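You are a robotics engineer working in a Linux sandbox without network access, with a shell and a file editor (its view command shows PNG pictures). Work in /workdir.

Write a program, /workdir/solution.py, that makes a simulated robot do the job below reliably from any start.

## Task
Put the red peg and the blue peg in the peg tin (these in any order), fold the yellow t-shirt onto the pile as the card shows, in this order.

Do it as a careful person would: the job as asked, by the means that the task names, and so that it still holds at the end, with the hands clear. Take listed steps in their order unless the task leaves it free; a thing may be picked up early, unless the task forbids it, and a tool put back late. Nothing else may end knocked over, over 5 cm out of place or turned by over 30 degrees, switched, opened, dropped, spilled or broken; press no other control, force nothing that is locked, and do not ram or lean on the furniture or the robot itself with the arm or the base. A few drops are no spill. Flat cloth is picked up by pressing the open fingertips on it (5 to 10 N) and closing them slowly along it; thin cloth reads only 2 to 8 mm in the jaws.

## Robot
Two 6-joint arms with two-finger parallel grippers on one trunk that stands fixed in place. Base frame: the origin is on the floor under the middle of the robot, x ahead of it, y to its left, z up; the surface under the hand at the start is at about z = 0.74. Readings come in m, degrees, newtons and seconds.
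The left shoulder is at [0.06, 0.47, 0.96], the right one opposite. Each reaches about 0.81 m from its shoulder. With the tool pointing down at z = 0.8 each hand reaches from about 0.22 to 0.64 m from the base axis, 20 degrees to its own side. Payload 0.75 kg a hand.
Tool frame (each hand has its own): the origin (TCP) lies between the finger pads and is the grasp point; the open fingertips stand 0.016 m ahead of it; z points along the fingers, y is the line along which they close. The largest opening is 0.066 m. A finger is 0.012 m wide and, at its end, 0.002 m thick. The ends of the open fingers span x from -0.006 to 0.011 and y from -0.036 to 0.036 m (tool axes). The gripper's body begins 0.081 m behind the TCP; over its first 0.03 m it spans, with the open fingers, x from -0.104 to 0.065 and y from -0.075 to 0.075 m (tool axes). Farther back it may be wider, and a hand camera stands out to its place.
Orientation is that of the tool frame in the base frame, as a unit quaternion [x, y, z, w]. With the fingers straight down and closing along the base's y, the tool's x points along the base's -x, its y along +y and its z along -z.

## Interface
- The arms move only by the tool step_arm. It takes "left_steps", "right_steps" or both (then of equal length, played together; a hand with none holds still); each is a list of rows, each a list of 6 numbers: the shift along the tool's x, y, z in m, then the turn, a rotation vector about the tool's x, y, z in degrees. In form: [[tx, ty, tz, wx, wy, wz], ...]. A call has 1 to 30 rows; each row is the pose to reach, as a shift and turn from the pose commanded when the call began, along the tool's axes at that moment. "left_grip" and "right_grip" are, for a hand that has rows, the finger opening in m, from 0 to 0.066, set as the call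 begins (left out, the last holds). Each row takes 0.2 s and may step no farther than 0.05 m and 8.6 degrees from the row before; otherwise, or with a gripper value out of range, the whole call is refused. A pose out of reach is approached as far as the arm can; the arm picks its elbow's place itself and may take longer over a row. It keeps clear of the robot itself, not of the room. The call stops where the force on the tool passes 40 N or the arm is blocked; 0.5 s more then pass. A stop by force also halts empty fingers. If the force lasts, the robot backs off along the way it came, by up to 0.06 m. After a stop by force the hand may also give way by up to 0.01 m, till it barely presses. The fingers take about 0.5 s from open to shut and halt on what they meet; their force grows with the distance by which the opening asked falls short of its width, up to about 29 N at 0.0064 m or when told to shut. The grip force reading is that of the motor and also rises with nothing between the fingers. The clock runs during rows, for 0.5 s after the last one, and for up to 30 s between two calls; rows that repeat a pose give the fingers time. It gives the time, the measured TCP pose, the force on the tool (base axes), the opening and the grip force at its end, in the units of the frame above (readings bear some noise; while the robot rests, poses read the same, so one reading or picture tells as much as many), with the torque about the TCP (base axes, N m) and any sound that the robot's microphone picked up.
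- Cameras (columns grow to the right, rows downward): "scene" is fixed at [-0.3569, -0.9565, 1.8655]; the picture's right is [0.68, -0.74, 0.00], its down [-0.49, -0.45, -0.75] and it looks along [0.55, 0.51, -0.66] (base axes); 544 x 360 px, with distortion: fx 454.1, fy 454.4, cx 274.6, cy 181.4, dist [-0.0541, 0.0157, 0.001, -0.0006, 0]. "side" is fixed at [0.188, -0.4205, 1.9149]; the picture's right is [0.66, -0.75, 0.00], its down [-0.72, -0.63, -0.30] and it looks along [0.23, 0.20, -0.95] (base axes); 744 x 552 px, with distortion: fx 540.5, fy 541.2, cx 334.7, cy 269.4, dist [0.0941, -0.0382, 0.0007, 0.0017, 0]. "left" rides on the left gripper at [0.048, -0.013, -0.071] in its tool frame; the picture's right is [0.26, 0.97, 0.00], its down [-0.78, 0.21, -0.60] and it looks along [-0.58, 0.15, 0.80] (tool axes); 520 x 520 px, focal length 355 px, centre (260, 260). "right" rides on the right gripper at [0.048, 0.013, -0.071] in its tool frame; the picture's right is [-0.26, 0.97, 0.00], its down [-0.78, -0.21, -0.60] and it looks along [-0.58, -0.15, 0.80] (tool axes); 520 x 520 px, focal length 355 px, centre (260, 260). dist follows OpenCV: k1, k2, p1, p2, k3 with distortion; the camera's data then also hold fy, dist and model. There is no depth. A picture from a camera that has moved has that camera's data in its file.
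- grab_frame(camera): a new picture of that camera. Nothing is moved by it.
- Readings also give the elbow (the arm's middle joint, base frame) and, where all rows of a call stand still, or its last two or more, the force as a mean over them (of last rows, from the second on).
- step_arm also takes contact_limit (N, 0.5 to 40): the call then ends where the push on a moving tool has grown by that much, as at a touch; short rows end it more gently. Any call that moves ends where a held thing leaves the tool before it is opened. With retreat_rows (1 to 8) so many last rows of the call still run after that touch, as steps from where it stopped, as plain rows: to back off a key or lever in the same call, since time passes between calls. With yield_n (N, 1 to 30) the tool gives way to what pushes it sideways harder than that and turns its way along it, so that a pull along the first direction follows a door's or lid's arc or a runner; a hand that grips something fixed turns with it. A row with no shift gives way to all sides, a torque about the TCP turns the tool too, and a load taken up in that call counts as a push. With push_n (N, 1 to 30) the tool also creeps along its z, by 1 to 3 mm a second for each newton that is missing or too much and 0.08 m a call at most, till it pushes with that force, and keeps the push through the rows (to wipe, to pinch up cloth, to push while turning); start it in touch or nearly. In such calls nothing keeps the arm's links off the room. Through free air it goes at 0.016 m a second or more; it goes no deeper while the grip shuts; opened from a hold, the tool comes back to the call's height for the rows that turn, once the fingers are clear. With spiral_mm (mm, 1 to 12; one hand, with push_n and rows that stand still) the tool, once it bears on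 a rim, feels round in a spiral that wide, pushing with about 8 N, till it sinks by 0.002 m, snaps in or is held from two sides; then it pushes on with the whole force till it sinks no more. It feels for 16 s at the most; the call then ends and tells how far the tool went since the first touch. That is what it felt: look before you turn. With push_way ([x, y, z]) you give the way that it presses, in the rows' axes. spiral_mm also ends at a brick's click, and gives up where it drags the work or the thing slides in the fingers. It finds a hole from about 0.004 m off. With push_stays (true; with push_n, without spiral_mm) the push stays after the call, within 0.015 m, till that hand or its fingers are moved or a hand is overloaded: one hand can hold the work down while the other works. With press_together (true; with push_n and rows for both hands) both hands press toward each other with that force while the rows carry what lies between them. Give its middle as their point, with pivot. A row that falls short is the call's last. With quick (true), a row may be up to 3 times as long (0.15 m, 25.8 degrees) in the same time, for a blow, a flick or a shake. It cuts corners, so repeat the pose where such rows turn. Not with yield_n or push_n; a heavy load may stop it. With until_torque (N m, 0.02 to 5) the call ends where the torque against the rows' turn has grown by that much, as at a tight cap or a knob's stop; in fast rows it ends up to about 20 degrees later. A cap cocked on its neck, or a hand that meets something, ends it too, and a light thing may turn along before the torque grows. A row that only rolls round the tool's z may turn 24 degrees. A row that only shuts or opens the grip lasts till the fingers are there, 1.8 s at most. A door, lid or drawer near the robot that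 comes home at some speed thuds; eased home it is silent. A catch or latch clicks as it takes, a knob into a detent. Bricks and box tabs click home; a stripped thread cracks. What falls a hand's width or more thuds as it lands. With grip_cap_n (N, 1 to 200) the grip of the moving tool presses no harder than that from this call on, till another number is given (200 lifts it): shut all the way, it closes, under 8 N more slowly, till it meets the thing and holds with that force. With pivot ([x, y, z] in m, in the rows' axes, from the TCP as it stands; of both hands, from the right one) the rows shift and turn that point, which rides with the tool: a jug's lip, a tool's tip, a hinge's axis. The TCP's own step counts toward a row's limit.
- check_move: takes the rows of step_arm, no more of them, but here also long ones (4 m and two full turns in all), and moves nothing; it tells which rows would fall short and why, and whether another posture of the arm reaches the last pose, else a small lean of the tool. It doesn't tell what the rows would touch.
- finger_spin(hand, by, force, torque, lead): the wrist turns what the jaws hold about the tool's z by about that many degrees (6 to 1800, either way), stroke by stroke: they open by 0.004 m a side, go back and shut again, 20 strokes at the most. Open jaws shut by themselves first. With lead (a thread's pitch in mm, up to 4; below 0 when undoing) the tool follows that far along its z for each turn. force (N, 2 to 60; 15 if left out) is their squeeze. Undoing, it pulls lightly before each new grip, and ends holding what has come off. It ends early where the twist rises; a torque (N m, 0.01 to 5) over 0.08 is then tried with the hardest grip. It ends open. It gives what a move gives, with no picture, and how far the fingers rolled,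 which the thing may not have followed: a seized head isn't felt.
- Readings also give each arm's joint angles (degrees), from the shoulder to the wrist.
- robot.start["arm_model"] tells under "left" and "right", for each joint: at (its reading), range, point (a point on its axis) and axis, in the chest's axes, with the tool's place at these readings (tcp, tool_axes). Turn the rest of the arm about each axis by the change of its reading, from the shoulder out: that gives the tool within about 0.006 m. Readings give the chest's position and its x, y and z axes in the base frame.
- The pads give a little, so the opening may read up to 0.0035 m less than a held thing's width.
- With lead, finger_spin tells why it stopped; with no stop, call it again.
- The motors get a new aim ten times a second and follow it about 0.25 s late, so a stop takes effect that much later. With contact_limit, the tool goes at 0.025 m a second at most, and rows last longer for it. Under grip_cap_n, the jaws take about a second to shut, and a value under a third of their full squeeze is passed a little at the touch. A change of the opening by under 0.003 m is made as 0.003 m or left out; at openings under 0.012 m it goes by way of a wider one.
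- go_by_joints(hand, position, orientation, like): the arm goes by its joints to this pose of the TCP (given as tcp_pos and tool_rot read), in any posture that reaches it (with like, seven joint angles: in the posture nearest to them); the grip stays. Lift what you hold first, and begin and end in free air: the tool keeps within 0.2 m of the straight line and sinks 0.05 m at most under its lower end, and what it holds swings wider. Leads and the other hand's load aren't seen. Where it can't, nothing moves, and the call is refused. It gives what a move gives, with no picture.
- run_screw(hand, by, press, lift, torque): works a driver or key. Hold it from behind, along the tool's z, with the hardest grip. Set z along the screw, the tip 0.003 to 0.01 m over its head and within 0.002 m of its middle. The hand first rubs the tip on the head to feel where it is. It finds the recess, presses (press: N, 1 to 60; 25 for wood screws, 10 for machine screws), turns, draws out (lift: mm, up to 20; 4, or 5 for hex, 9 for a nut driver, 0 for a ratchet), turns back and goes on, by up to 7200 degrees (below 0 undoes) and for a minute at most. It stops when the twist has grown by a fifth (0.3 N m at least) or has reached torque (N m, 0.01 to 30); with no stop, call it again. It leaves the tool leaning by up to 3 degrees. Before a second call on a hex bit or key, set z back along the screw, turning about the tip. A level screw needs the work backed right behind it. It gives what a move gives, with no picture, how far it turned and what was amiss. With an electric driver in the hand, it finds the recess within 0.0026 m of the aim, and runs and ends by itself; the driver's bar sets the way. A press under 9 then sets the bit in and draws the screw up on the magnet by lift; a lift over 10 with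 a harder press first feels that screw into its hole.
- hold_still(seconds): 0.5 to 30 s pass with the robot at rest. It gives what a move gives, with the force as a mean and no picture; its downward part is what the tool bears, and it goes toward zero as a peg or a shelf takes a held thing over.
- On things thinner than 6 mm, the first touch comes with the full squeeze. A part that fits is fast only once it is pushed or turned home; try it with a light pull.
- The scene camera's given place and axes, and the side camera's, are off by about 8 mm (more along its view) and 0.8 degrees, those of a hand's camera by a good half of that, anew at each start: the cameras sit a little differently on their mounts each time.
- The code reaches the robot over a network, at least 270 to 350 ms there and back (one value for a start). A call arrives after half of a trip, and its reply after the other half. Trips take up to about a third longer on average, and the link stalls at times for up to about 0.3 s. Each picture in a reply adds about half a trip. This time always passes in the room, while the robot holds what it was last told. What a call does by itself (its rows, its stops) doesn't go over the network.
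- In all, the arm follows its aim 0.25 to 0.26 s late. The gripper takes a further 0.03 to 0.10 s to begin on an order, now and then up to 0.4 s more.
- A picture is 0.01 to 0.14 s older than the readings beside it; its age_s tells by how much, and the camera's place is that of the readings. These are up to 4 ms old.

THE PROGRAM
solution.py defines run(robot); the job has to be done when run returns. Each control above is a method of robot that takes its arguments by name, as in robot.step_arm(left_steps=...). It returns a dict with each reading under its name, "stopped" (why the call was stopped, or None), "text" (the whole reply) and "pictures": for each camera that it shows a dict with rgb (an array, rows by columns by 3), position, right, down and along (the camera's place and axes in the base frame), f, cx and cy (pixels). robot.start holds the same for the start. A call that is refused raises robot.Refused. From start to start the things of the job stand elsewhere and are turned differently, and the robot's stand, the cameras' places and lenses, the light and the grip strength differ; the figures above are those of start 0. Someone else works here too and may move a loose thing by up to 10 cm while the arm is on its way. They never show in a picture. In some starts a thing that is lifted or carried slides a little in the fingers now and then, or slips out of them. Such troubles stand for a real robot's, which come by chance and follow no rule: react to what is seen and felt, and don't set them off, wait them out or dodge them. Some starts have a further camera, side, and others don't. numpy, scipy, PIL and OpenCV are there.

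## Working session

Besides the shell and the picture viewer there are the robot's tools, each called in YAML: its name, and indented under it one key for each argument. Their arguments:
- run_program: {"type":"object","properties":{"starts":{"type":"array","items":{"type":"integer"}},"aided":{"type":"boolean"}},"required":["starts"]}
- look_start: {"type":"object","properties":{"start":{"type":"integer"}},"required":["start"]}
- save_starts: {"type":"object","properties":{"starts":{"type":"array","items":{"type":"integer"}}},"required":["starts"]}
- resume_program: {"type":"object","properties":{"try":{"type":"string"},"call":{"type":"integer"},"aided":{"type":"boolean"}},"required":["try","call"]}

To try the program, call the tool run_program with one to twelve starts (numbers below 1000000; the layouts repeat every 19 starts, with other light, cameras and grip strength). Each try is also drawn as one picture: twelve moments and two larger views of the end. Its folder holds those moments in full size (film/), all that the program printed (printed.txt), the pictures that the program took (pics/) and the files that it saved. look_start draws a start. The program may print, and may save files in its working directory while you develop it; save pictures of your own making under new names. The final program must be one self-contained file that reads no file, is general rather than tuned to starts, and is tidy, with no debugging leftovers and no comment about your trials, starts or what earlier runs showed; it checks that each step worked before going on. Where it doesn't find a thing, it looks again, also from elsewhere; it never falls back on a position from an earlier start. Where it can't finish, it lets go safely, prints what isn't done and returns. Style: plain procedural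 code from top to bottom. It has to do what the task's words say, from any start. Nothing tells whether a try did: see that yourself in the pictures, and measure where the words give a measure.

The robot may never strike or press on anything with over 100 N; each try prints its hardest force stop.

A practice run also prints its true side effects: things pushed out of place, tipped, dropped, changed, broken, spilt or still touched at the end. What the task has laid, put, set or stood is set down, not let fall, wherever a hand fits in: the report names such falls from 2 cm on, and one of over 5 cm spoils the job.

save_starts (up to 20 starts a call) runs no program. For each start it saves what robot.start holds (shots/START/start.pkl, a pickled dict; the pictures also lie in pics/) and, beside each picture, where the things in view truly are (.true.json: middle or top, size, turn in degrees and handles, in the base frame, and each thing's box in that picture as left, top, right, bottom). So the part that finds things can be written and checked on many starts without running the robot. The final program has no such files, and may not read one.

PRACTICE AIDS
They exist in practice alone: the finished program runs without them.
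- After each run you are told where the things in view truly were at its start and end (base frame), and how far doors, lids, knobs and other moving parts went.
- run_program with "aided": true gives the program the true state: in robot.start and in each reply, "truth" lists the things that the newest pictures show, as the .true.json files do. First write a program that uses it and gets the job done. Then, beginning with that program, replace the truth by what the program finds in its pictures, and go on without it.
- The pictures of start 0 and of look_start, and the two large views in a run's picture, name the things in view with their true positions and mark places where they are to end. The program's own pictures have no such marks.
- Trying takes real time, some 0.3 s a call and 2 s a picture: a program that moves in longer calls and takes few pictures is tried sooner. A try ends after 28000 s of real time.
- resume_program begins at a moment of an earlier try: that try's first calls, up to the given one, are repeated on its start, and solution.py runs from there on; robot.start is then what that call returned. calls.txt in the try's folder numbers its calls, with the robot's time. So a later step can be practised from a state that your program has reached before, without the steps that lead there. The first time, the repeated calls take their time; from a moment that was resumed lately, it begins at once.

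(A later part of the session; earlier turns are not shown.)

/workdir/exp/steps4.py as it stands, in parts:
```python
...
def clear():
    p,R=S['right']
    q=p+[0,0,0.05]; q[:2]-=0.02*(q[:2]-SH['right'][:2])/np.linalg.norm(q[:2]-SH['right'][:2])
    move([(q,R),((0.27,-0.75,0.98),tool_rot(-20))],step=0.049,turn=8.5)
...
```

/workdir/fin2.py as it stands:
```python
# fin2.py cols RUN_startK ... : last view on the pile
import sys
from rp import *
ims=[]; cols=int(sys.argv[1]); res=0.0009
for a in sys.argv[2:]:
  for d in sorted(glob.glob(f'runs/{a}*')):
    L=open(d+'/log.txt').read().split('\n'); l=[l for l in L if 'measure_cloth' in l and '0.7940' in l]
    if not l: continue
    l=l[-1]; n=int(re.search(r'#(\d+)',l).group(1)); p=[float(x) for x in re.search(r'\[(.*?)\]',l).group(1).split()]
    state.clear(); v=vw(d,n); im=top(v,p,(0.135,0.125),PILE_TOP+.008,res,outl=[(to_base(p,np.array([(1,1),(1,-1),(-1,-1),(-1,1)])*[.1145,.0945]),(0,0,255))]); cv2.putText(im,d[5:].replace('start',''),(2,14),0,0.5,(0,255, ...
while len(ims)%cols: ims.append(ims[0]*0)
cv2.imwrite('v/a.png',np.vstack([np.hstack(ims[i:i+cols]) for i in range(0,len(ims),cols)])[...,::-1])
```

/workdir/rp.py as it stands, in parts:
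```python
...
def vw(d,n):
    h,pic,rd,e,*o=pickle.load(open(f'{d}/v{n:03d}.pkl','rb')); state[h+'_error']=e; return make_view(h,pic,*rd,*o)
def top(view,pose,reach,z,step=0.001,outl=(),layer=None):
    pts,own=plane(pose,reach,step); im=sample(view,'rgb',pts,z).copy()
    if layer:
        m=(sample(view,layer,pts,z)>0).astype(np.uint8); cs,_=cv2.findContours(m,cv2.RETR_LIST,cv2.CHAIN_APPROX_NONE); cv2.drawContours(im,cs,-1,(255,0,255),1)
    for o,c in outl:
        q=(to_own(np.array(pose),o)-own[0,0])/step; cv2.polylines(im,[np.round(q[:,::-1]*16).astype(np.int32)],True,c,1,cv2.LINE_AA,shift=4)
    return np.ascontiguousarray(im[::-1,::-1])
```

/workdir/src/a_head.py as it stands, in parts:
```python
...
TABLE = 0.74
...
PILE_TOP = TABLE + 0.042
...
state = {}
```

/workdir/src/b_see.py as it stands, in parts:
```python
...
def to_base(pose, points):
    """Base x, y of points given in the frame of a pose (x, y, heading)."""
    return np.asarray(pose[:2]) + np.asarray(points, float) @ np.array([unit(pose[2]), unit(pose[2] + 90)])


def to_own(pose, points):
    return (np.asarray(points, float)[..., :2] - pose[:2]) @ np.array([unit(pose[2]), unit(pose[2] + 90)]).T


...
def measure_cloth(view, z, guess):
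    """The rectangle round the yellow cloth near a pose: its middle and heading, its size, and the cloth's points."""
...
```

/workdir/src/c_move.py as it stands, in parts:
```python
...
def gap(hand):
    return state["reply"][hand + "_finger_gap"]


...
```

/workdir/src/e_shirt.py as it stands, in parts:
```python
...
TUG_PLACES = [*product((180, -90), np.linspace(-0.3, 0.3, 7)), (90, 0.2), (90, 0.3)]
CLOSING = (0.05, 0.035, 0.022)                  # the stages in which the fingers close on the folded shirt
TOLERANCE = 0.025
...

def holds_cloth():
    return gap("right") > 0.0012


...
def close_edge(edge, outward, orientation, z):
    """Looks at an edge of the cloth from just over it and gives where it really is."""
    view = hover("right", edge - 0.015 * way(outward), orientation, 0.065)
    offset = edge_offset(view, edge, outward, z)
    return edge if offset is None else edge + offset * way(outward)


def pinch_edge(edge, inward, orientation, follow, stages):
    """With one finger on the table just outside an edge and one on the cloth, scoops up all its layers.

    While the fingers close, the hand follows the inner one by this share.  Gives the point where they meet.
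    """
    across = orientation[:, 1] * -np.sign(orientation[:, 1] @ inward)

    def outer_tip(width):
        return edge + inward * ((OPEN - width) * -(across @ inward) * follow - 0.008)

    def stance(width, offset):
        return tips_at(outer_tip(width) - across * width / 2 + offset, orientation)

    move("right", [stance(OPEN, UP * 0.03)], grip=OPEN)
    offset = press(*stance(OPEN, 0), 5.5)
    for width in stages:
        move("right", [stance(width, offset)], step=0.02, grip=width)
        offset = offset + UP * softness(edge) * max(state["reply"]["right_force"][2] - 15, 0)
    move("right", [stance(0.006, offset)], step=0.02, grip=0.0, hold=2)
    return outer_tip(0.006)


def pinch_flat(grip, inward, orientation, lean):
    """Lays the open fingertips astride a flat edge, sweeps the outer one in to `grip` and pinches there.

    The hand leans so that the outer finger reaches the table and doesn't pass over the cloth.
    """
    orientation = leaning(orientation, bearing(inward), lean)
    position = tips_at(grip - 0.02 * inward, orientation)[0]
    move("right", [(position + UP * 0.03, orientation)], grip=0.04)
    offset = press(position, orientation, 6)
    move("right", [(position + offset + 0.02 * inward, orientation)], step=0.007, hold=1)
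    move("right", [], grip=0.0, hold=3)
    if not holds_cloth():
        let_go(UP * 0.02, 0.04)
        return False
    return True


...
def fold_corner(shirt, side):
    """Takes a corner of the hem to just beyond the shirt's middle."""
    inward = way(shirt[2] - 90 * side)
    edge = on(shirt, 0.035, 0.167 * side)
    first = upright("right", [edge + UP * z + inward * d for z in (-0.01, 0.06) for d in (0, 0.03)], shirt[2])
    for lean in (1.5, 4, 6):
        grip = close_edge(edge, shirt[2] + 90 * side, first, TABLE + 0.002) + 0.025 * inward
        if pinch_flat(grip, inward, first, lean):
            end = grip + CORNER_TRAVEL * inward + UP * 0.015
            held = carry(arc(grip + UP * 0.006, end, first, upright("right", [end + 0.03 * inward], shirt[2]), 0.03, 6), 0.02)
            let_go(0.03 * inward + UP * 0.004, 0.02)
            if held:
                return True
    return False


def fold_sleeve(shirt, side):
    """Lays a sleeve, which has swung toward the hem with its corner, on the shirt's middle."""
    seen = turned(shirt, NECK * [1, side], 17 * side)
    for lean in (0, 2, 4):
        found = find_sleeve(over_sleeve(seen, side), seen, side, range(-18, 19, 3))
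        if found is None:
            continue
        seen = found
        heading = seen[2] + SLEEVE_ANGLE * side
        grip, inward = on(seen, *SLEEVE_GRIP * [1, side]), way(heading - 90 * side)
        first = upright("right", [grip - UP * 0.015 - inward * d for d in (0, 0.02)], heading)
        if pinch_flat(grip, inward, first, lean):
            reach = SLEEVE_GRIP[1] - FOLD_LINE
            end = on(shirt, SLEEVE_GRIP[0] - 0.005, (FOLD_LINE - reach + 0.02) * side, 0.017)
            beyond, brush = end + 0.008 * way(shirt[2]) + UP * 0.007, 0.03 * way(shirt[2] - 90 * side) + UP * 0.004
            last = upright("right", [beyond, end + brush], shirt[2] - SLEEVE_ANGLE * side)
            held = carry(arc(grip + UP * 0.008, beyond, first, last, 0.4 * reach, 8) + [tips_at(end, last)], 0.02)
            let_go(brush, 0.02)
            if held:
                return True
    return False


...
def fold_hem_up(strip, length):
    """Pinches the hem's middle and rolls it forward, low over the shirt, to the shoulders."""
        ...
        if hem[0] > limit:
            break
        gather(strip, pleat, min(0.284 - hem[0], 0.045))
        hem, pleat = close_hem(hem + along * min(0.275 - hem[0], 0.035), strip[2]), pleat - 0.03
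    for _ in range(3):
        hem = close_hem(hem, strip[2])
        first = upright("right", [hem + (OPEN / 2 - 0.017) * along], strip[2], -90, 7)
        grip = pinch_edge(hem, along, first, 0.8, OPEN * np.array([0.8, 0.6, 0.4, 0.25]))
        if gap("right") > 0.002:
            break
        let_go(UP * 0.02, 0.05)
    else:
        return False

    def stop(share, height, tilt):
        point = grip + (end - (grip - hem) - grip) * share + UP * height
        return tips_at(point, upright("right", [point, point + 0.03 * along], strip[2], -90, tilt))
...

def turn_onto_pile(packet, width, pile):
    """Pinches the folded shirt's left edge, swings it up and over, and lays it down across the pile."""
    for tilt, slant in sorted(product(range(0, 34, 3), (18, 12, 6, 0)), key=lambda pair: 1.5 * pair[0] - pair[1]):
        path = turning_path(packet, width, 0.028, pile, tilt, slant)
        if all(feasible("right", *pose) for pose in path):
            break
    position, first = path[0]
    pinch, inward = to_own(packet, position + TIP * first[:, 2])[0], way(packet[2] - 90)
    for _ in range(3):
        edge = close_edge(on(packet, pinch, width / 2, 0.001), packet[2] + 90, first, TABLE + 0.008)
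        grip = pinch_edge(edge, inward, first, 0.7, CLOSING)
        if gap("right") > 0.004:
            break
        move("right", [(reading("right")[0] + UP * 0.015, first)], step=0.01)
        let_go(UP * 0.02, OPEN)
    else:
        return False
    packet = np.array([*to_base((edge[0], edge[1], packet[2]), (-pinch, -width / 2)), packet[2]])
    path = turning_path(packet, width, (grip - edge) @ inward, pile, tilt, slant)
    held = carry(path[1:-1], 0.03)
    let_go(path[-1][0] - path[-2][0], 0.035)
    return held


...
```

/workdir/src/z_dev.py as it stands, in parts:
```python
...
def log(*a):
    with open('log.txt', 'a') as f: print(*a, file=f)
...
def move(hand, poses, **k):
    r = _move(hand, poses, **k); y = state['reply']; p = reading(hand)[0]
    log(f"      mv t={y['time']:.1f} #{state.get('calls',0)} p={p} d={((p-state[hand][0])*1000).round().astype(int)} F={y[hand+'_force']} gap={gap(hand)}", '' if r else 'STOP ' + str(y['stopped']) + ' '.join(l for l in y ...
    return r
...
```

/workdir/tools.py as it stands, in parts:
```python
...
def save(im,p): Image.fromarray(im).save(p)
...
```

View /workdir/v/a.png

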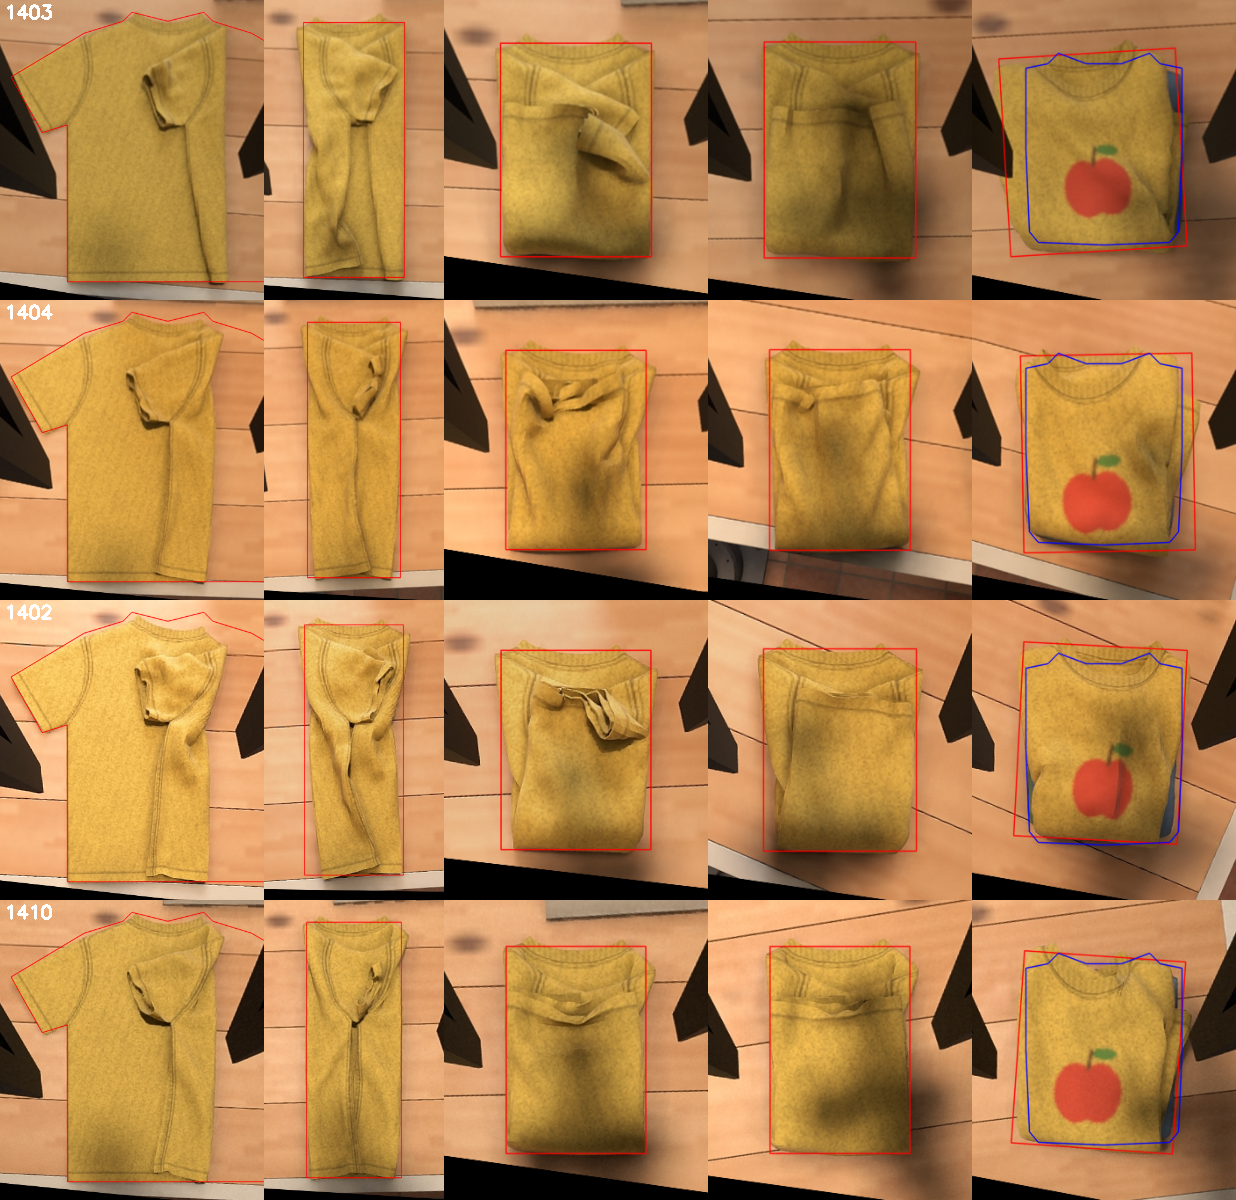

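```bash
cd /workdir && cat rp.py | head -40; python3 - <<'E'
import glob,re,numpy as np
print('sweeps with gap>0.0402 or Fz>24')
G=[]
for f in sorted(glob.glob('runs/0[3-6]*/log.txt')):
    L=open(f).read().split('\n')
    for i,l in enumerate(L):
        if re.search(r' press\(.*,6\)',l):
            g=float(re.search(r'gap=([\d.]+)',L[i+1]).group(1)); F=eval(re.search(r'F=(\[.*?\])',L[i+1]).group(1))
            if g>0.0402 or F[2]>24: print(f[5:-8],L[i-1][-50:],'|',L[i+1][-62:])
        if ' pinch_edge(' in l:
            G.append((float(re.search(r'gap=([\d.]+)',L[i-1]).group(1)),'STOP' in L[i-1],f[5:-8],l.split(',')[-2]))
G.sort(); print(G[:4],G[-6:],[g for g in G if g[1]],len(G))
E
```

```text
# replay helper: views from a run folder
import glob,re,pickle,json,numpy as np,cv2
from tools import sheet,save,loadpic
exec(''.join(open(f).read() for f in sorted(glob.glob('/workdir/src/[a-e]_*.py'))))
np.set_printoptions(precision=3,suppress=True,linewidth=170)
def vw(d,n):
    h,pic,rd,e,*o=pickle.load(open(f'{d}/v{n:03d}.pkl','rb')); state[h+'_error']=e; return make_view(h,pic,*rd,*o)
def top(view,pose,reach,z,step=0.001,outl=(),layer=None):
    pts,own=plane(pose,reach,step); im=sample(view,'rgb',pts,z).copy()
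    if layer:
        m=(sample(view,layer,pts,z)>0).astype(np.uint8); cs,_=cv2.findContours(m,cv2.RETR_LIST,cv2.CHAIN_APPROX_NONE); cv2.drawContours(im,cs,-1,(255,0,255),1)
    for o,c in outl:
        q=(to_own(np.array(pose),o)-own[0,0])/step; cv2.polylines(im,[np.round(q[:,::-1]*16).astype(np.int32)],True,c,1,cv2.LINE_AA,shift=4)
    return np.ascontiguousarray(im[::-1,::-1])
sweeps with gap>0.0402 or Fz>24
062_start1366 .7556] d=[7 8 5] F=[-1.4, -0.5, 18.1] gap=0.0401   | 953  0.7555] d=[ 10 -11   5] F=[-4.6, -14.4, 22.5] gap=0.042  
062_start1366 .7558] d=[7 5 6] F=[-2.7, -0.5, 12.9] gap=0.0399   | 937  0.7559] d=[  9 -14   6] F=[-5.9, -9.5, 15.4] gap=0.0412  
062_start1366 .756 ] d=[7 2 7] F=[-3.6, -1.4, 12.4] gap=0.0401   | 962  0.7558] d=[  8 -17   7] F=[-9.4, -7.1, 14.4] gap=0.0407  
063_start1402  0.7584] d=[4 5 6] F=[-1.4, -0.4, 11.1] gap=0.04   | .3428  0.7585] d=[ 6 -5  6] F=[-6.2, -12.0, 22.6] gap=0.0403  
063_start1403  0.757 ] d=[3 5 6] F=[-3.3, -0.4, 19.0] gap=0.04   | 7  0.7569] d=[  5 -13   6] F=[-10.9, -20.7, 32.4] gap=0.0425  
063_start1405 583] d=[ 0 -1  6] F=[-9.0, -9.5, 11.0] gap=0.039   |  -0.1454  0.7577] d=[-1 15  5] F=[6.8, 12.3, 3.6] gap=0.0408  
063_start1407 .7589] d=[2 6 7] F=[-1.6, -1.8, 16.7] gap=0.0403   | 98  0.7587] d=[  4 -12   6] F=[-8.1, -19.4, 27.2] gap=0.0419  
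063_start1412   0.7569] d=[4 6 5] F=[0.2, -0.1, 10.9] gap=0.04   | 481  0.7571] d=[  5 -13   5] F=[2.9, -12.7, 15.9] gap=0.0418  
[(0.0029, False, '057_start1335', '0.0350'), (0.0034, False, '057_start1335', '0.0350'), (0.0036, False, '057_start1335', '0.0350'), (0.0046, False, '039_start1233', '0.0350')] [(0.0101, False, '057_start1346', '0.0350'), (0.0102, False, '057_start1339', '0.0350'), (0.0104, False, '031_start1230', '0.0350'), (0.0104, False, '031_start1234', '0.0350'), (0.0114, False, '041_start1236', '0.0350'), (0.0124, False, '058_start1359', '0.0350')] [] 198
```

```bash
cd /workdir && python3 - <<'E'
s=open('src/e_shirt.py').read()
s=s.replace('''def holds_cloth():
    return gap("right") > 0.0012
''','''def holds_cloth(least=0.0012):
    return least < gap("right") < 0.018


def shut(poses, hold):
    """Shuts the right hand, and again if a stop has halted its fingers."""
    if not move("right", poses, step=0.02, grip=0.0, hold=hold):
        move("right", [], grip=0.0, hold=hold)
''')
s=s.replace('''    move("right", [stance(0.006, offset)], step=0.02, grip=0.0, hold=2)''','''    shut([stance(0.006, offset)], 2)''')
s=s.replace('''    move("right", [], grip=0.0, hold=3)
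    if not holds''','''    shut([], 3)
    if not holds''')
s=s.replace('if gap("right") > 0.002:','if holds_cloth(0.002):').replace('if gap("right") > 0.004:','if holds_cloth(0.004):')
s=s.replace('for lean in (1.5, 4, 6):','for lean in PINCH_LEANS:').replace('for lean in (0, 2, 4):','for lean in PINCH_LEANS:')
s=s.replace('''    The hand leans so that the outer finger reaches the table and doesn't pass over the cloth.
''','''    A lean of the hand sets the outer finger lower, so that it doesn't pass over the cloth.
''')
s=s.replace('''CLOSING = (0.05''','''PINCH_LEANS = (0, 2, 3.5)                       # how far the hand leans in each try at pinching a flat edge
CLOSING = (0.05''')
open('src/e_shirt.py','w').write(s)
E
cat > pr.py <<'E'
# pr.py RUN... : protrusions of the laid shirt (beyond its median edges, and beyond the pile)
import sys
from rp import *
out=[]
for a in sys.argv[1:]:
  for d in sorted(glob.glob(f'runs/{a}*')):
    T=open(d+'/log.txt').read(); L=T.split('\n'); l=[l for l in L if 'measure_cloth' in l and '0.7940' in l]
    if not l: continue
    l=l[-1]; n=int(re.search(r'#(\d+)',l).group(1)); p=np.array([float(x) for x in re.search(r'\[(.*?)\]',l).group(1).split()])
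    state.clear()
    for f in sorted(glob.glob(d+'/v*.pkl')):
        if pickle.load(open(f,'rb'))[0]=='right' and int(f[-7:-4])<n and (int(f[-7:-4])<6 or int(f[-7:-4])>n-60): vw(d,int(f[-7:-4]))
    v=vw(d,n); r=measure_cloth(v,PILE_TOP+0.008,p)
    if r is None: continue
    best=None
    for h in np.arange(-10,10.1,1):
        q=to_own(np.array([*r[0][:2],p[2]+h]),r[2]); lo,hi=np.percentile(q,(4,96),axis=0)
        if best is None or np.prod(hi-lo)<best[0]: best=(np.prod(hi-lo),q,h)
    q=best[1]; res=[]
    for ax,s in ((1,1),(1,-1),(0,1),(0,-1)):
        o=q[:,1-ax]; bins=np.round(o/0.004).astype(int); prof=np.array([(s*q[bins==b,ax]).max() for b in np.unique(bins) if (bins==b).sum()>20])
        res.append(prof.max()-np.median(prof))
    w=to_own(p,r[2]); ov=[w[:,1].max()-.0945,-w[:,1].min()-.0945,w[:,0].max()-.1145,-w[:,0].min()-.1145]
    print(d[5:],'stick L R far near',(np.array(res)*1000).round().astype(int),'over pile',(np.array(ov)*1000).round().astype(int),'yaw',best[2]); out.append([*res,*ov])
print((np.percentile(out,(50,90,100),axis=0)*1000).round())
E
python3 pr.py 052 057 058 063
```

```text
052_start1302 stick L R far near [14 10 12  5] over pile [3 3 8 1] yaw 3.0
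052_start1303 stick L R far near [ 7 11  9  4] over pile [ 4 11 15  5] yaw -6.0
052_start1304 stick L R far near [11 17 12  9] over pile [0 9 5 0] yaw 3.0
052_start1305 stick L R far near [ 4 16 11  4] over pile [-2  4 12  3] yaw 0.0
052_start1306 stick L R far near [ 5 16  7  8] over pile [4 0 9 2] yaw 3.0
052_start1307 stick L R far near [ 4 11 12  3] over pile [-4  2  7 -2] yaw 0.0
052_start1308 stick L R far near [10 15 14  8] over pile [ 1 20 14  8] yaw 10.0
052_start1310 stick L R far near [ 9  6 17 12] over pile [ 7 -1 23  1] yaw -4.0
052_start1313 stick L R far near [ 6 10  9  3] over pile [ 7 -6  8  0] yaw -1.0
052_start1315 stick L R far near [ 7 17 11  5] over pile [ 3  0 10  2] yaw -6.0
052_start1316 stick L R far near [ 8  6 13  5] over pile [  4   3   7 -10] yaw -3.0
052_start1320 stick L R far near [10 16 14  3] over pile [9 3 7 0] yaw -4.0
057_start1330 stick L R far near [10  8  9  4] over pile [ 3  1 10 -4] yaw 3.0
057_start1331 stick L R far near [ 9  5 12  6] over pile [9 1 4 0] yaw 4.0
057_start1332 stick L R far near [ 8 14 14  8] over pile [ 4  2  3 10] yaw -4.0
057_start1333 stick L R far near [ 4 17 10 10] over pile [ 3 10 10 -5] yaw 0.0
057_start1334 stick L R far near [ 7 10 13  3] over pile [-4 -2  8  0] yaw -5.0
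057_start1336 stick L R far near [ 6 11 22  8] over pile [ 7 -1  4 -1] yaw 4.0
057_start1337 stick L R far near [5 9 8 8] over pile [-10   5   4   4] yaw -3.0
057_start1338 stick L R far near [ 9 13 10 12] over pile [-4 13 10  4] yaw 2.0
057_start1339 stick L R far near [7 6 9 5] over pile [ 0  1 13 -1] yaw 2.0
057_start1341 stick L R far near [ 4  8  9 11] over pile [3 3 8 4] yaw -1.0
057_start1346 stick L R far near [ 9 10  9  7] over pile [2 3 6 1] yaw 1.0
058_start1349 stick L R far near [ 6  4 11  4] over pile [ 4 -3  6 -1] yaw -1.0
058_start1350 stick L R far near [ 4 12  9  6] over pile [ 1 -2  6 -3] yaw 2.0
058_start1354 stick L R far near [ 6 16 11  3] over pile [ 6  1  7 -9] yaw -2.0
058_start1359 stick L R far near [10 12 12 14] over pile [5 2 5 9] yaw 0.0
058_start1361 stick L R far near [12  4 11  2] over pile [-10  -1   3  -9] yaw -3.0
058_start1362 stick L R far near [ 6 18 13 12] over pile [ 8  7 11  1] yaw -2.0
058_start1363 stick L R far near [ 5 13 10  4] over pile [ -5   4  10 -11] yaw 0.0
058_start1364 stick L R far near [ 3 26 13 12] over pile [ 4 12 11 -5] yaw 6.0
058_start1367 stick L R far near [ 3 11 10  5] over pile [ 5  0 11 -3] yaw 4.0
058_start1373 stick L R far near [ 5 13 11  1] over pile [ 5  5 10 -8] yaw 2.0
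058_start1392 stick L R far near [ 8 16  8 13] over pile [10  6  7  1] yaw 7.0
063_start1402 stick L R far near [13 11 10  7] over pile [ 4  4 12 -3] yaw -3.0
063_start1403 stick L R far near [13 20 14  8] over pile [31  2 11  3] yaw 4.0
063_start1404 stick L R far near [17 23 15  9] over pile [ 6 17  5  7] yaw -4.0
063_start1405 stick L R far near [ 5 12 11  5] over pile [-2  8  5  0] yaw 0.0
063_start1406 stick L R far near [ 9 17 11  6] over pile [ 8  5 10 -2] yaw 2.0
063_start1407 stick L R far near [ 3 16 13  4] over pile [1 1 2 6] yaw 1.0
063_start1408 stick L R far near [ 9 15 15  7] over pile [15  6  6  7] yaw -4.0
063_start1410 stick L R far near [ 6 17 11  2] over pile [4 4 7 4] yaw -5.0
063_start1412 stick L R far near [ 6 25 12 15] over pile [ 7  5  7 -2] yaw 4.0
063_start1415 stick L R far near [11 14 12 10] over pile [ 6  5 12  4] yaw -1.0
063_start1416 stick L R far near [15 11 12  8] over pile [-2 15  8  5] yaw -3.0
063_start1423 stick L R far near [ 5 18 14 14] over pile [-12  16  10  11] yaw 3.0
[[ 7. 13. 11.  6.  4.  3.  8.  0.]
 [12. 18. 14. 12.  8. 13. 12.  7.]
 [17. 26. 22. 15. 31. 20. 23. 11.]]
```

```bash
cd /workdir && cat > sh.py <<'E'
# sh.py RUN : sideways place of the hem's corners against the collar, at each picture (aided runs)
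import sys
from rp import *
for a in sys.argv[1:]:
  for d in sorted(glob.glob(f'runs/{a}*')):
    T=open(d+'/log.txt').read(); s=''
    for m in re.finditer(r'#(\d+) measure_cloth\(view,(\S+?),\[.*?\]\) -> \(\[(.*?)\],\[(.*?)\]',T):
        p=np.array(m.group(3).split(),float)
        try: y=[t for t in pickle.load(open(f'{d}/t{int(m.group(1)):03d}.pkl','rb')) if t['name']=='yellow t-shirt'][0]
        except Exception as e: continue
        c=to_own(p,np.array(y['own_corners'])); k=[k for k in y if 'top' in k and k!='top_z']
        top_=to_own(p,np.array(y[k[0]])) if k else [0,0]
        s+=f" | {'SPF'[(float(m.group(2))>.749)+(float(m.group(2))>.78)]} hem {c[:2,1].mean()*1000:4.0f} neck {top_[1]*1000:4.0f}"
    print(d[5:],s)
print(y)
E
python3 sh.py 045
```

```text
045_start1292  | S hem   -2 neck    0 | P hem    9 neck    0 | P hem   13 neck    0 | P hem   13 neck    0 | P hem   15 neck    0 | P hem   13 neck    0 | F hem  -11 neck    0 | F hem  -11 neck    0
045_start1293  | S hem   -9 neck    0 | P hem    8 neck    0 | P hem    2 neck    0 | P hem    2 neck    0 | P hem   -0 neck    0 | F hem  -17 neck    0 | F hem  -14 neck    0
045_start1294  | S hem   -4 neck    0 | P hem    8 neck    0 | P hem    9 neck    0 | P hem    9 neck    0 | P hem    9 neck    0 | F hem   21 neck    0 | F hem   22 neck    0
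045_start1295  | S hem  -11 neck    0 | P hem    0 neck    0 | P hem    2 neck    0 | P hem    2 neck    0 | P hem    2 neck    0 | F hem   -7 neck    0 | F hem   -4 neck    0
045_start1296  | S hem   -9 neck    0 | P hem    3 neck    0 | P hem    5 neck    0 | P hem    4 neck    0 | P hem    3 neck    0 | F hem   36 neck    0 | F hem   37 neck    0 | F hem   35 neck    0
045_start1297  | S hem   -5 neck    0 | P hem    3 neck    0 | P hem    4 neck    0 | P hem    4 neck    0 | P hem    4 neck    0 | F hem  -19 neck    0 | F hem    9 neck    0 | F hem   11 neck    0
045_start1298  | S hem   -6 neck    0 | P hem    8 neck    0 | P hem    7 neck    0 | P hem    6 neck    0 | P hem    6 neck    0 | F hem  -13 neck    0 | F hem  -12 neck    0
045_start1299  | S hem   -8 neck    0 | P hem   -0 neck    0 | P hem   -0 neck    0 | P hem   -1 neck    0 | P hem   -1 neck    0 | F hem   17 neck    0 | F hem   19 neck    0
045_start1300  | S hem   -6 neck    0 | P hem    7 neck    0 | P hem    8 neck    0 | P hem    9 neck    0 | P hem    9 neck    0 | F hem   14 neck    0 | F hem   14 neck    0
045_start1301  | S hem   -8 neck    0 | P hem    8 neck    0 | P hem    9 neck    0 | P hem    9 neck    0 | P hem    9 neck    0 | F hem   38 neck    0 | F hem   40 neck    0 | F hem   39 neck    0
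045_start1309  | S hem   -4 neck    0 | P hem    6 neck    0 | P hem   15 neck    0 | P hem   15 neck    0 | P hem   15 neck    0 | F hem  -17 neck    0 | F hem  -17 neck    0
045_start1310 
{'name': 'yellow t-shirt', 'centre': [0.451, -0.613, 0.795], 'corners': [[0.341, -0.552, 0.799], [0.362, -0.701, 0.801], [0.566, -0.674, 0.789], [0.524, -0.49, 0.788]], 'top_z': 0.817, 'own_corners': [[0.539, -0.617, 0.788], [0.547, -0.622, 0.791], [0.498, -0.563, 0.797], [0.506, -0.648, 0.798]], 'lies_open': 0.27, 'neck': [0.56, -0.574, 0.784]}
```

```bash
cd /workdir && python3 fin2.py 8 057 058
```

```text
(no output)
```

View /workdir/v/a.png

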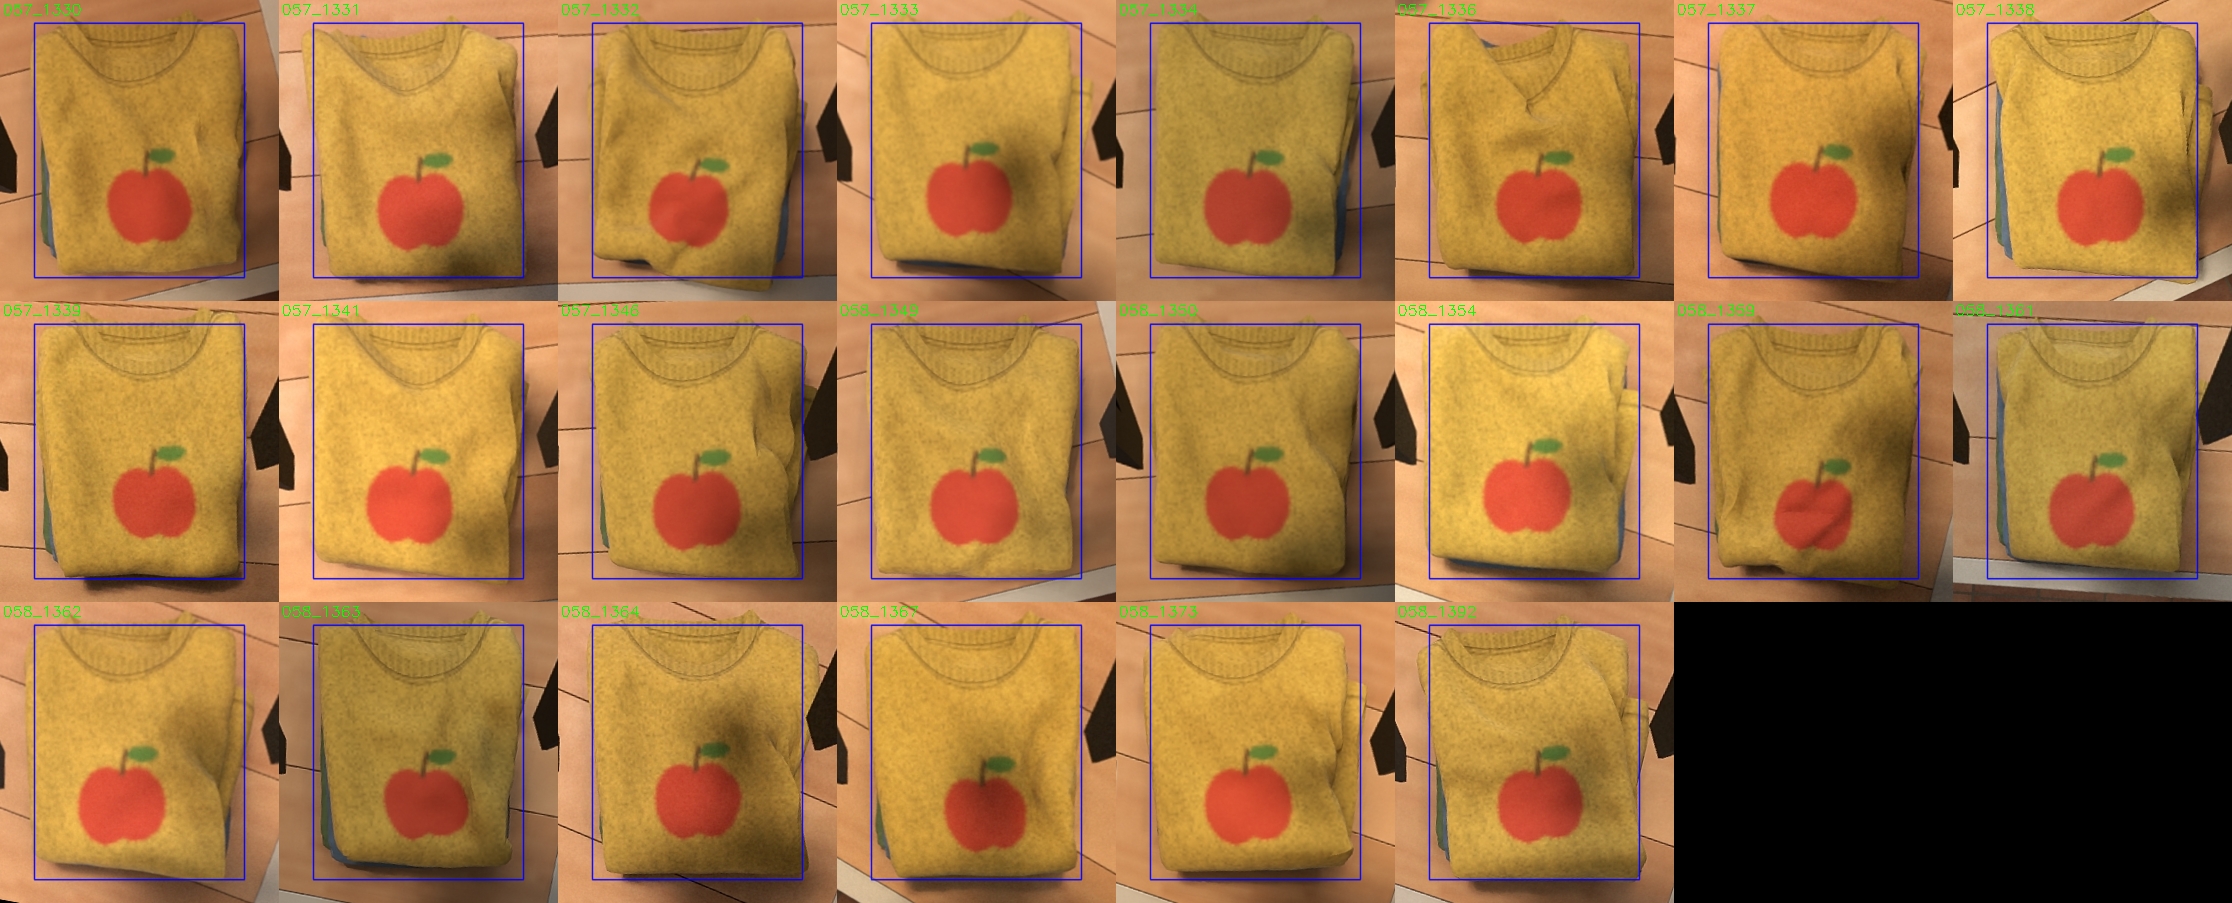

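```bash
cd /workdir && cat > fl.py <<'E'
import sys
from rp import *
groups=[(1333,1338,1354,1362,1373,1392),(1404,1406,1408,1410,1412,1415),(1331,1336,1337,1341,1349,1350),(1361,1405,1416,1423,1402,1364),(1330,1332,1339,1359,1363,1367)]
rows=[]
for g in groups:
    ims=[]
    for k in g:
        d=glob.glob(f'runs/0[56]*_start{k}')[0]; L=open(d+'/log.txt').read().split('\n')
        i=[j for j,l in enumerate(L) if 'turn_onto_pile' in l][0]
        j=max(j for j in range(i) if ' pinch_edge(' in L[j]); gp=float(re.search(r'gap=([\d.]+)',L[j-1]).group(1))
        e=[l for l in L[:j] if 'edge_offset' in l][-1]; n=int(re.search(r'#(\d+)',e).group(1)); m=re.search(r'\[(.*?)\],(\S+?),',e); pt=np.array(m.group(1).split(),float); h=float(m.group(2))-90
        state.clear(); v=vw(d,n); pose=(*to_base((pt[0],pt[1],h),(0.0,-0.02)),h)
        im=top(v,pose,(0.085,0.05),TABLE+0.01,0.0006); im=np.ascontiguousarray(im)
        cv2.putText(im,f'{k} {gp*1000:.1f}',(2,14),0,0.5,(0,255,0),1); cv2.putText(im,[l for l in L if l.startswith('TURN')][0][5:],(2,30),0,0.5,(0,255,0),1); ims.append(im)
    rows.append(np.hstack(ims))
rows.append(rows[0]*0)
cv2.imwrite('v/a.png',np.vstack([np.hstack(rows[i:i+2]) for i in (0,2,4)])[...,::-1])
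E
python3 fl.py
```

```text
(no output)
```

View /workdir/v/a.png

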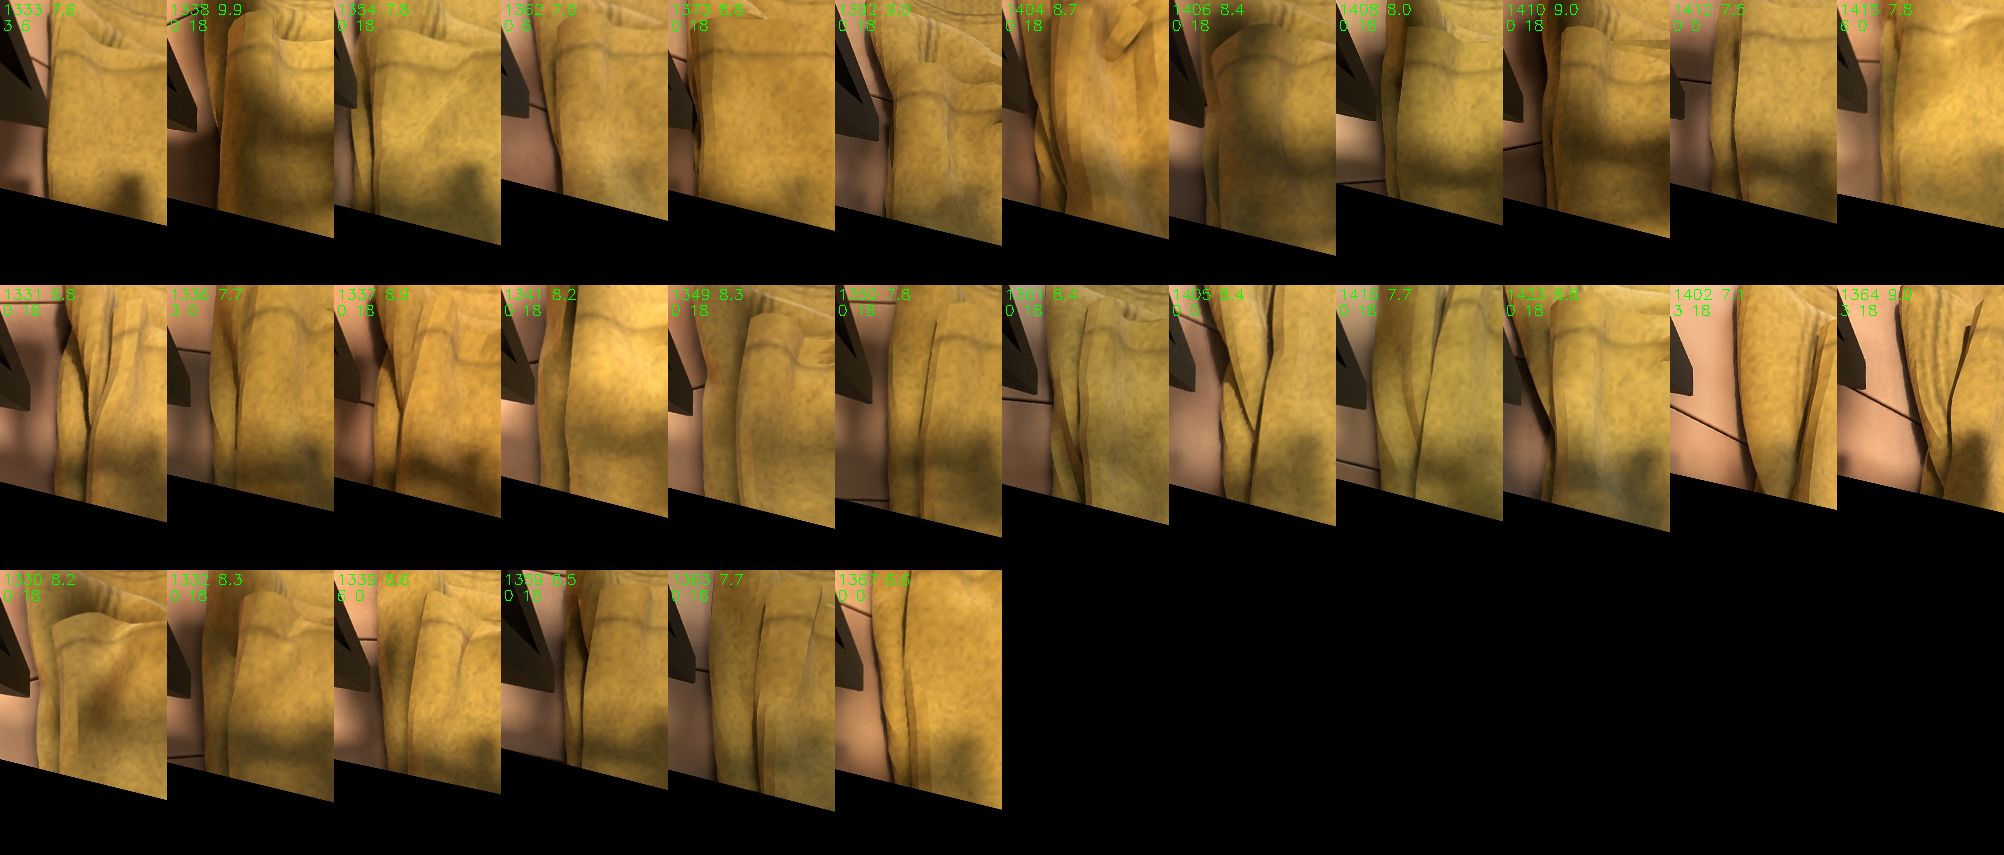

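```bash
cd /workdir; cat > fl2.py <<'E'
from rp import *
obs={1333:0,1338:5,1354:8,1362:5,1373:3,1392:3,1404:12,1406:5,1408:12,1410:8,1412:15,1415:10,1331:28,1336:18,1337:20,1341:16,1349:22,1350:22,1361:24,1405:28,1416:35,1423:5,1402:50,1364:35,1330:14,1332:22,1339:26,1359:14,1363:30,1367:18}
R=[]
P=lambda l: np.array(re.search(r'p=\[(.*?)\]',l).group(1).split(),float)
for k,o in obs.items():
    d=glob.glob(f'runs/0[56]*_start{k}')[0]; T=open(d+'/log.txt').read(); L=T.split('\n')
    l=[l for l in L if 'measure_cloth' in l][0]; n=int(re.search(r'#(\d+)',l).group(1)); g=np.array(re.search(r'\[(.*?)\]',l).group(1).split(),float)
    state.clear()
    for f in sorted(glob.glob(d+'/v*.pkl')):
        m=int(f[-7:-4])
        if m<n and (m<6 or m>n-60) and pickle.load(open(f,'rb'))[0]=='right': vw(d,m)
    v=vw(d,n); strip,size,pts=measure_cloth(v,TABLE+.006,g); q=to_own(strip,pts); u=q[:,0]+size[0]/2
    E=lambda a,b: np.percentile(q[(u>a)&(u<b),1],(99,1))
    hem=E(0.012,0.04); body=E(0.31,0.36); mid=E(.17,.22)
    i=[j for j,l in enumerate(L) if ' fold_hem_up(' in l][0]; j=max(j for j in range(i) if ' pinch_edge(' in L[j])
    pv=to_own(strip,P(L[j-1]))[1]; ev=to_own(strip,P(L[i-3]))[1]
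    e=np.array(re.findall(r'ERR right \[(.*?)\]',T)[-1].split(),float)
    R.append([k,o,*(np.r_[hem,mid,body,pv,ev,body[0]-hem[0]-(ev-pv)]*1000),*e])
R=np.array(R); np.set_printoptions(precision=1); print('k obs hemL hemR midL midR bodyL bodyR pv ev pred err'); print(R[np.argsort(R[:,1])]); print(R.mean(0)); print(R.std(0))
print([round(np.corrcoef(R[:,1],R[:,c])[0,1],2) for c in range(2,14)])
np.save('v/fl.npy',R)
E
python3 fl2.py
```

```text
k obs hemL hemR midL midR bodyL bodyR pv ev pred err
[[1333.     0.    73.2  -73.2   78.1  -78.4   78.3  -76.7    6.6   13.5   -1.7    2.2    1.4    1.1]
 [1373.     3.    71.5  -76.5   79.9  -80.    78.4  -73.7    3.6    9.8    0.7    2.7   -0.2    0.6]
 [1392.     3.    65.7  -74.5   78.   -77.8   73.   -78.2    5.3    9.9    2.6    3.4   -0.1    0.9]
 [1338.     5.    70.4  -66.1   76.9  -75.1   75.5  -74.8    5.9   10.     1.1    1.4    0.9    1.6]
 [1406.     5.    68.9  -67.1   78.4  -77.7   77.9  -78.     6.1   12.5    2.6    2.5   -1.6    0.3]
 [1362.     5.    74.3  -69.9   76.8  -78.8   78.   -77.9    5.4    9.6   -0.5   -0.5   -0.7   -4. ]
 [1423.     5.    68.9  -73.4   76.3  -77.7   76.   -75.5    5.6    8.9    3.9   -0.7   -4.5   -3.5]
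 [1354.     8.    70.9  -70.9   78.4  -80.6   78.7  -72.8    6.     8.9    4.9    3.2   -0.1    0.4]
 [1410.     8.    73.2  -70.    79.   -77.4   76.2  -74.7    6.5   10.4   -0.9    0.4   -2.8    0.8]
 [1415.    10.    73.6  -76.6   78.2  -77.1   75.5  -74.7    5.8   11.4   -3.7    0.    -1.1    4.8]
 [1408.    12.    73.3  -72.9   79.3  -77.6   78.1  -78.     6.1    9.9    1.1   -0.7   -1.5    0.9]
 [1404.    12.    68.   -62.4   75.3  -74.9   74.1  -72.8    8.6    9.1    5.7   -0.9   -4.    -3.7]
 [1330.    14.    67.9  -70.1   78.   -74.    78.   -82.     8.8   12.     6.9    1.9   -1.6    1. ]
 [1359.    14.    71.5  -71.8   79.8  -78.    75.8  -74.9    8.4   11.1    1.6   -1.    -1.2    2.2]
 [1412.    15.    66.3  -75.4   79.1  -77.9   78.   -77.4    8.3   12.3    7.8    0.     2.     1.8]
 [1341.    16.    65.5  -72.9   78.5  -78.1   80.4  -76.3    3.7   10.6    8.    -2.1   -2.8    5.1]
 [1336.    18.    65.6  -82.    83.2  -74.2   83.9  -85.3    6.5   10.    14.9    0.2    2.4    1.6]
 [1367.    18.    65.8  -80.5   79.6  -74.9   86.   -86.5    9.2   13.9   15.5   -3.6   -3.8    0.9]
 [1337.    20.    66.5  -68.3   78.3  -76.1   74.7  -74.8    6.1    9.3    4.9   -0.2    1.6   -0.8]
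 [1332.    22.    73.3  -76.5   80.1  -79.3   79.3  -77.8    6.7   11.7    1.    -0.5   -1.5    0.8]
 [1350.    22.    59.8  -78.4   81.5  -73.1   85.2  -85.2   12.4   14.2   23.7   -2.3    5.2   -1.4]
 [1349.    22.    63.9  -72.3   79.5  -79.4   81.1  -84.3    5.7    9.    13.8    1.4   -1.2    1.4]
 [1361.    24.    66.6  -59.7   75.3  -74.2   76.4  -71.9    8.7    8.8    9.6   -2.1    2.3   -3.9]
 [1339.    26.    63.6  -80.3   79.4  -70.6   82.6  -83.8    7.3    9.8   16.5   -0.8   -0.8    4.7]
 [1331.    28.    64.8  -71.8   78.5  -79.3   80.   -77.7    9.6    9.7   15.2   -1.5    4.5   -2. ]
 [1405.    28.    57.8  -79.4   78.9  -71.    78.6  -85.5    7.7    8.6   19.9   -3.7   -4.1    0.9]
 [1363.    30.    57.4  -78.8   79.9  -70.    83.3  -83.4    6.3    9.3   22.9   -0.1    0.7    0.3]
 [1416.    35.    62.5  -79.6   80.8  -69.    82.8  -82.7    4.6    8.9   16.    -1.1   -1.4    2.9]
 [1364.    35.    74.9  -75.6   81.5  -82.5   81.9  -82.     7.5    9.5    5.1   -3.6    2.9    1.7]
 [1402.    50.    56.7  -77.6   72.   -68.2   82.6  -83.3    7.4   14.3   19.    -4.1    2.6    2.4]]
[1370.4   17.1   67.4  -73.5   78.6  -76.1   79.   -78.8    6.9   10.6    7.9   -0.3   -0.3    0.7]
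[31.3 11.4  5.1  5.3  2.1  3.5  3.3  4.4  1.8  1.7  7.7  2.   2.5  2.3]
[np.float64(-0.63), np.float64(-0.37), np.float64(-0.02), np.float64(0.55), np.float64(0.58), np.float64(-0.56), np.float64(0.3), np.float64(0.03), np.float64(0.73), np.float64(-0.71), np.float64(0.32), np.float64(0.19)]
```

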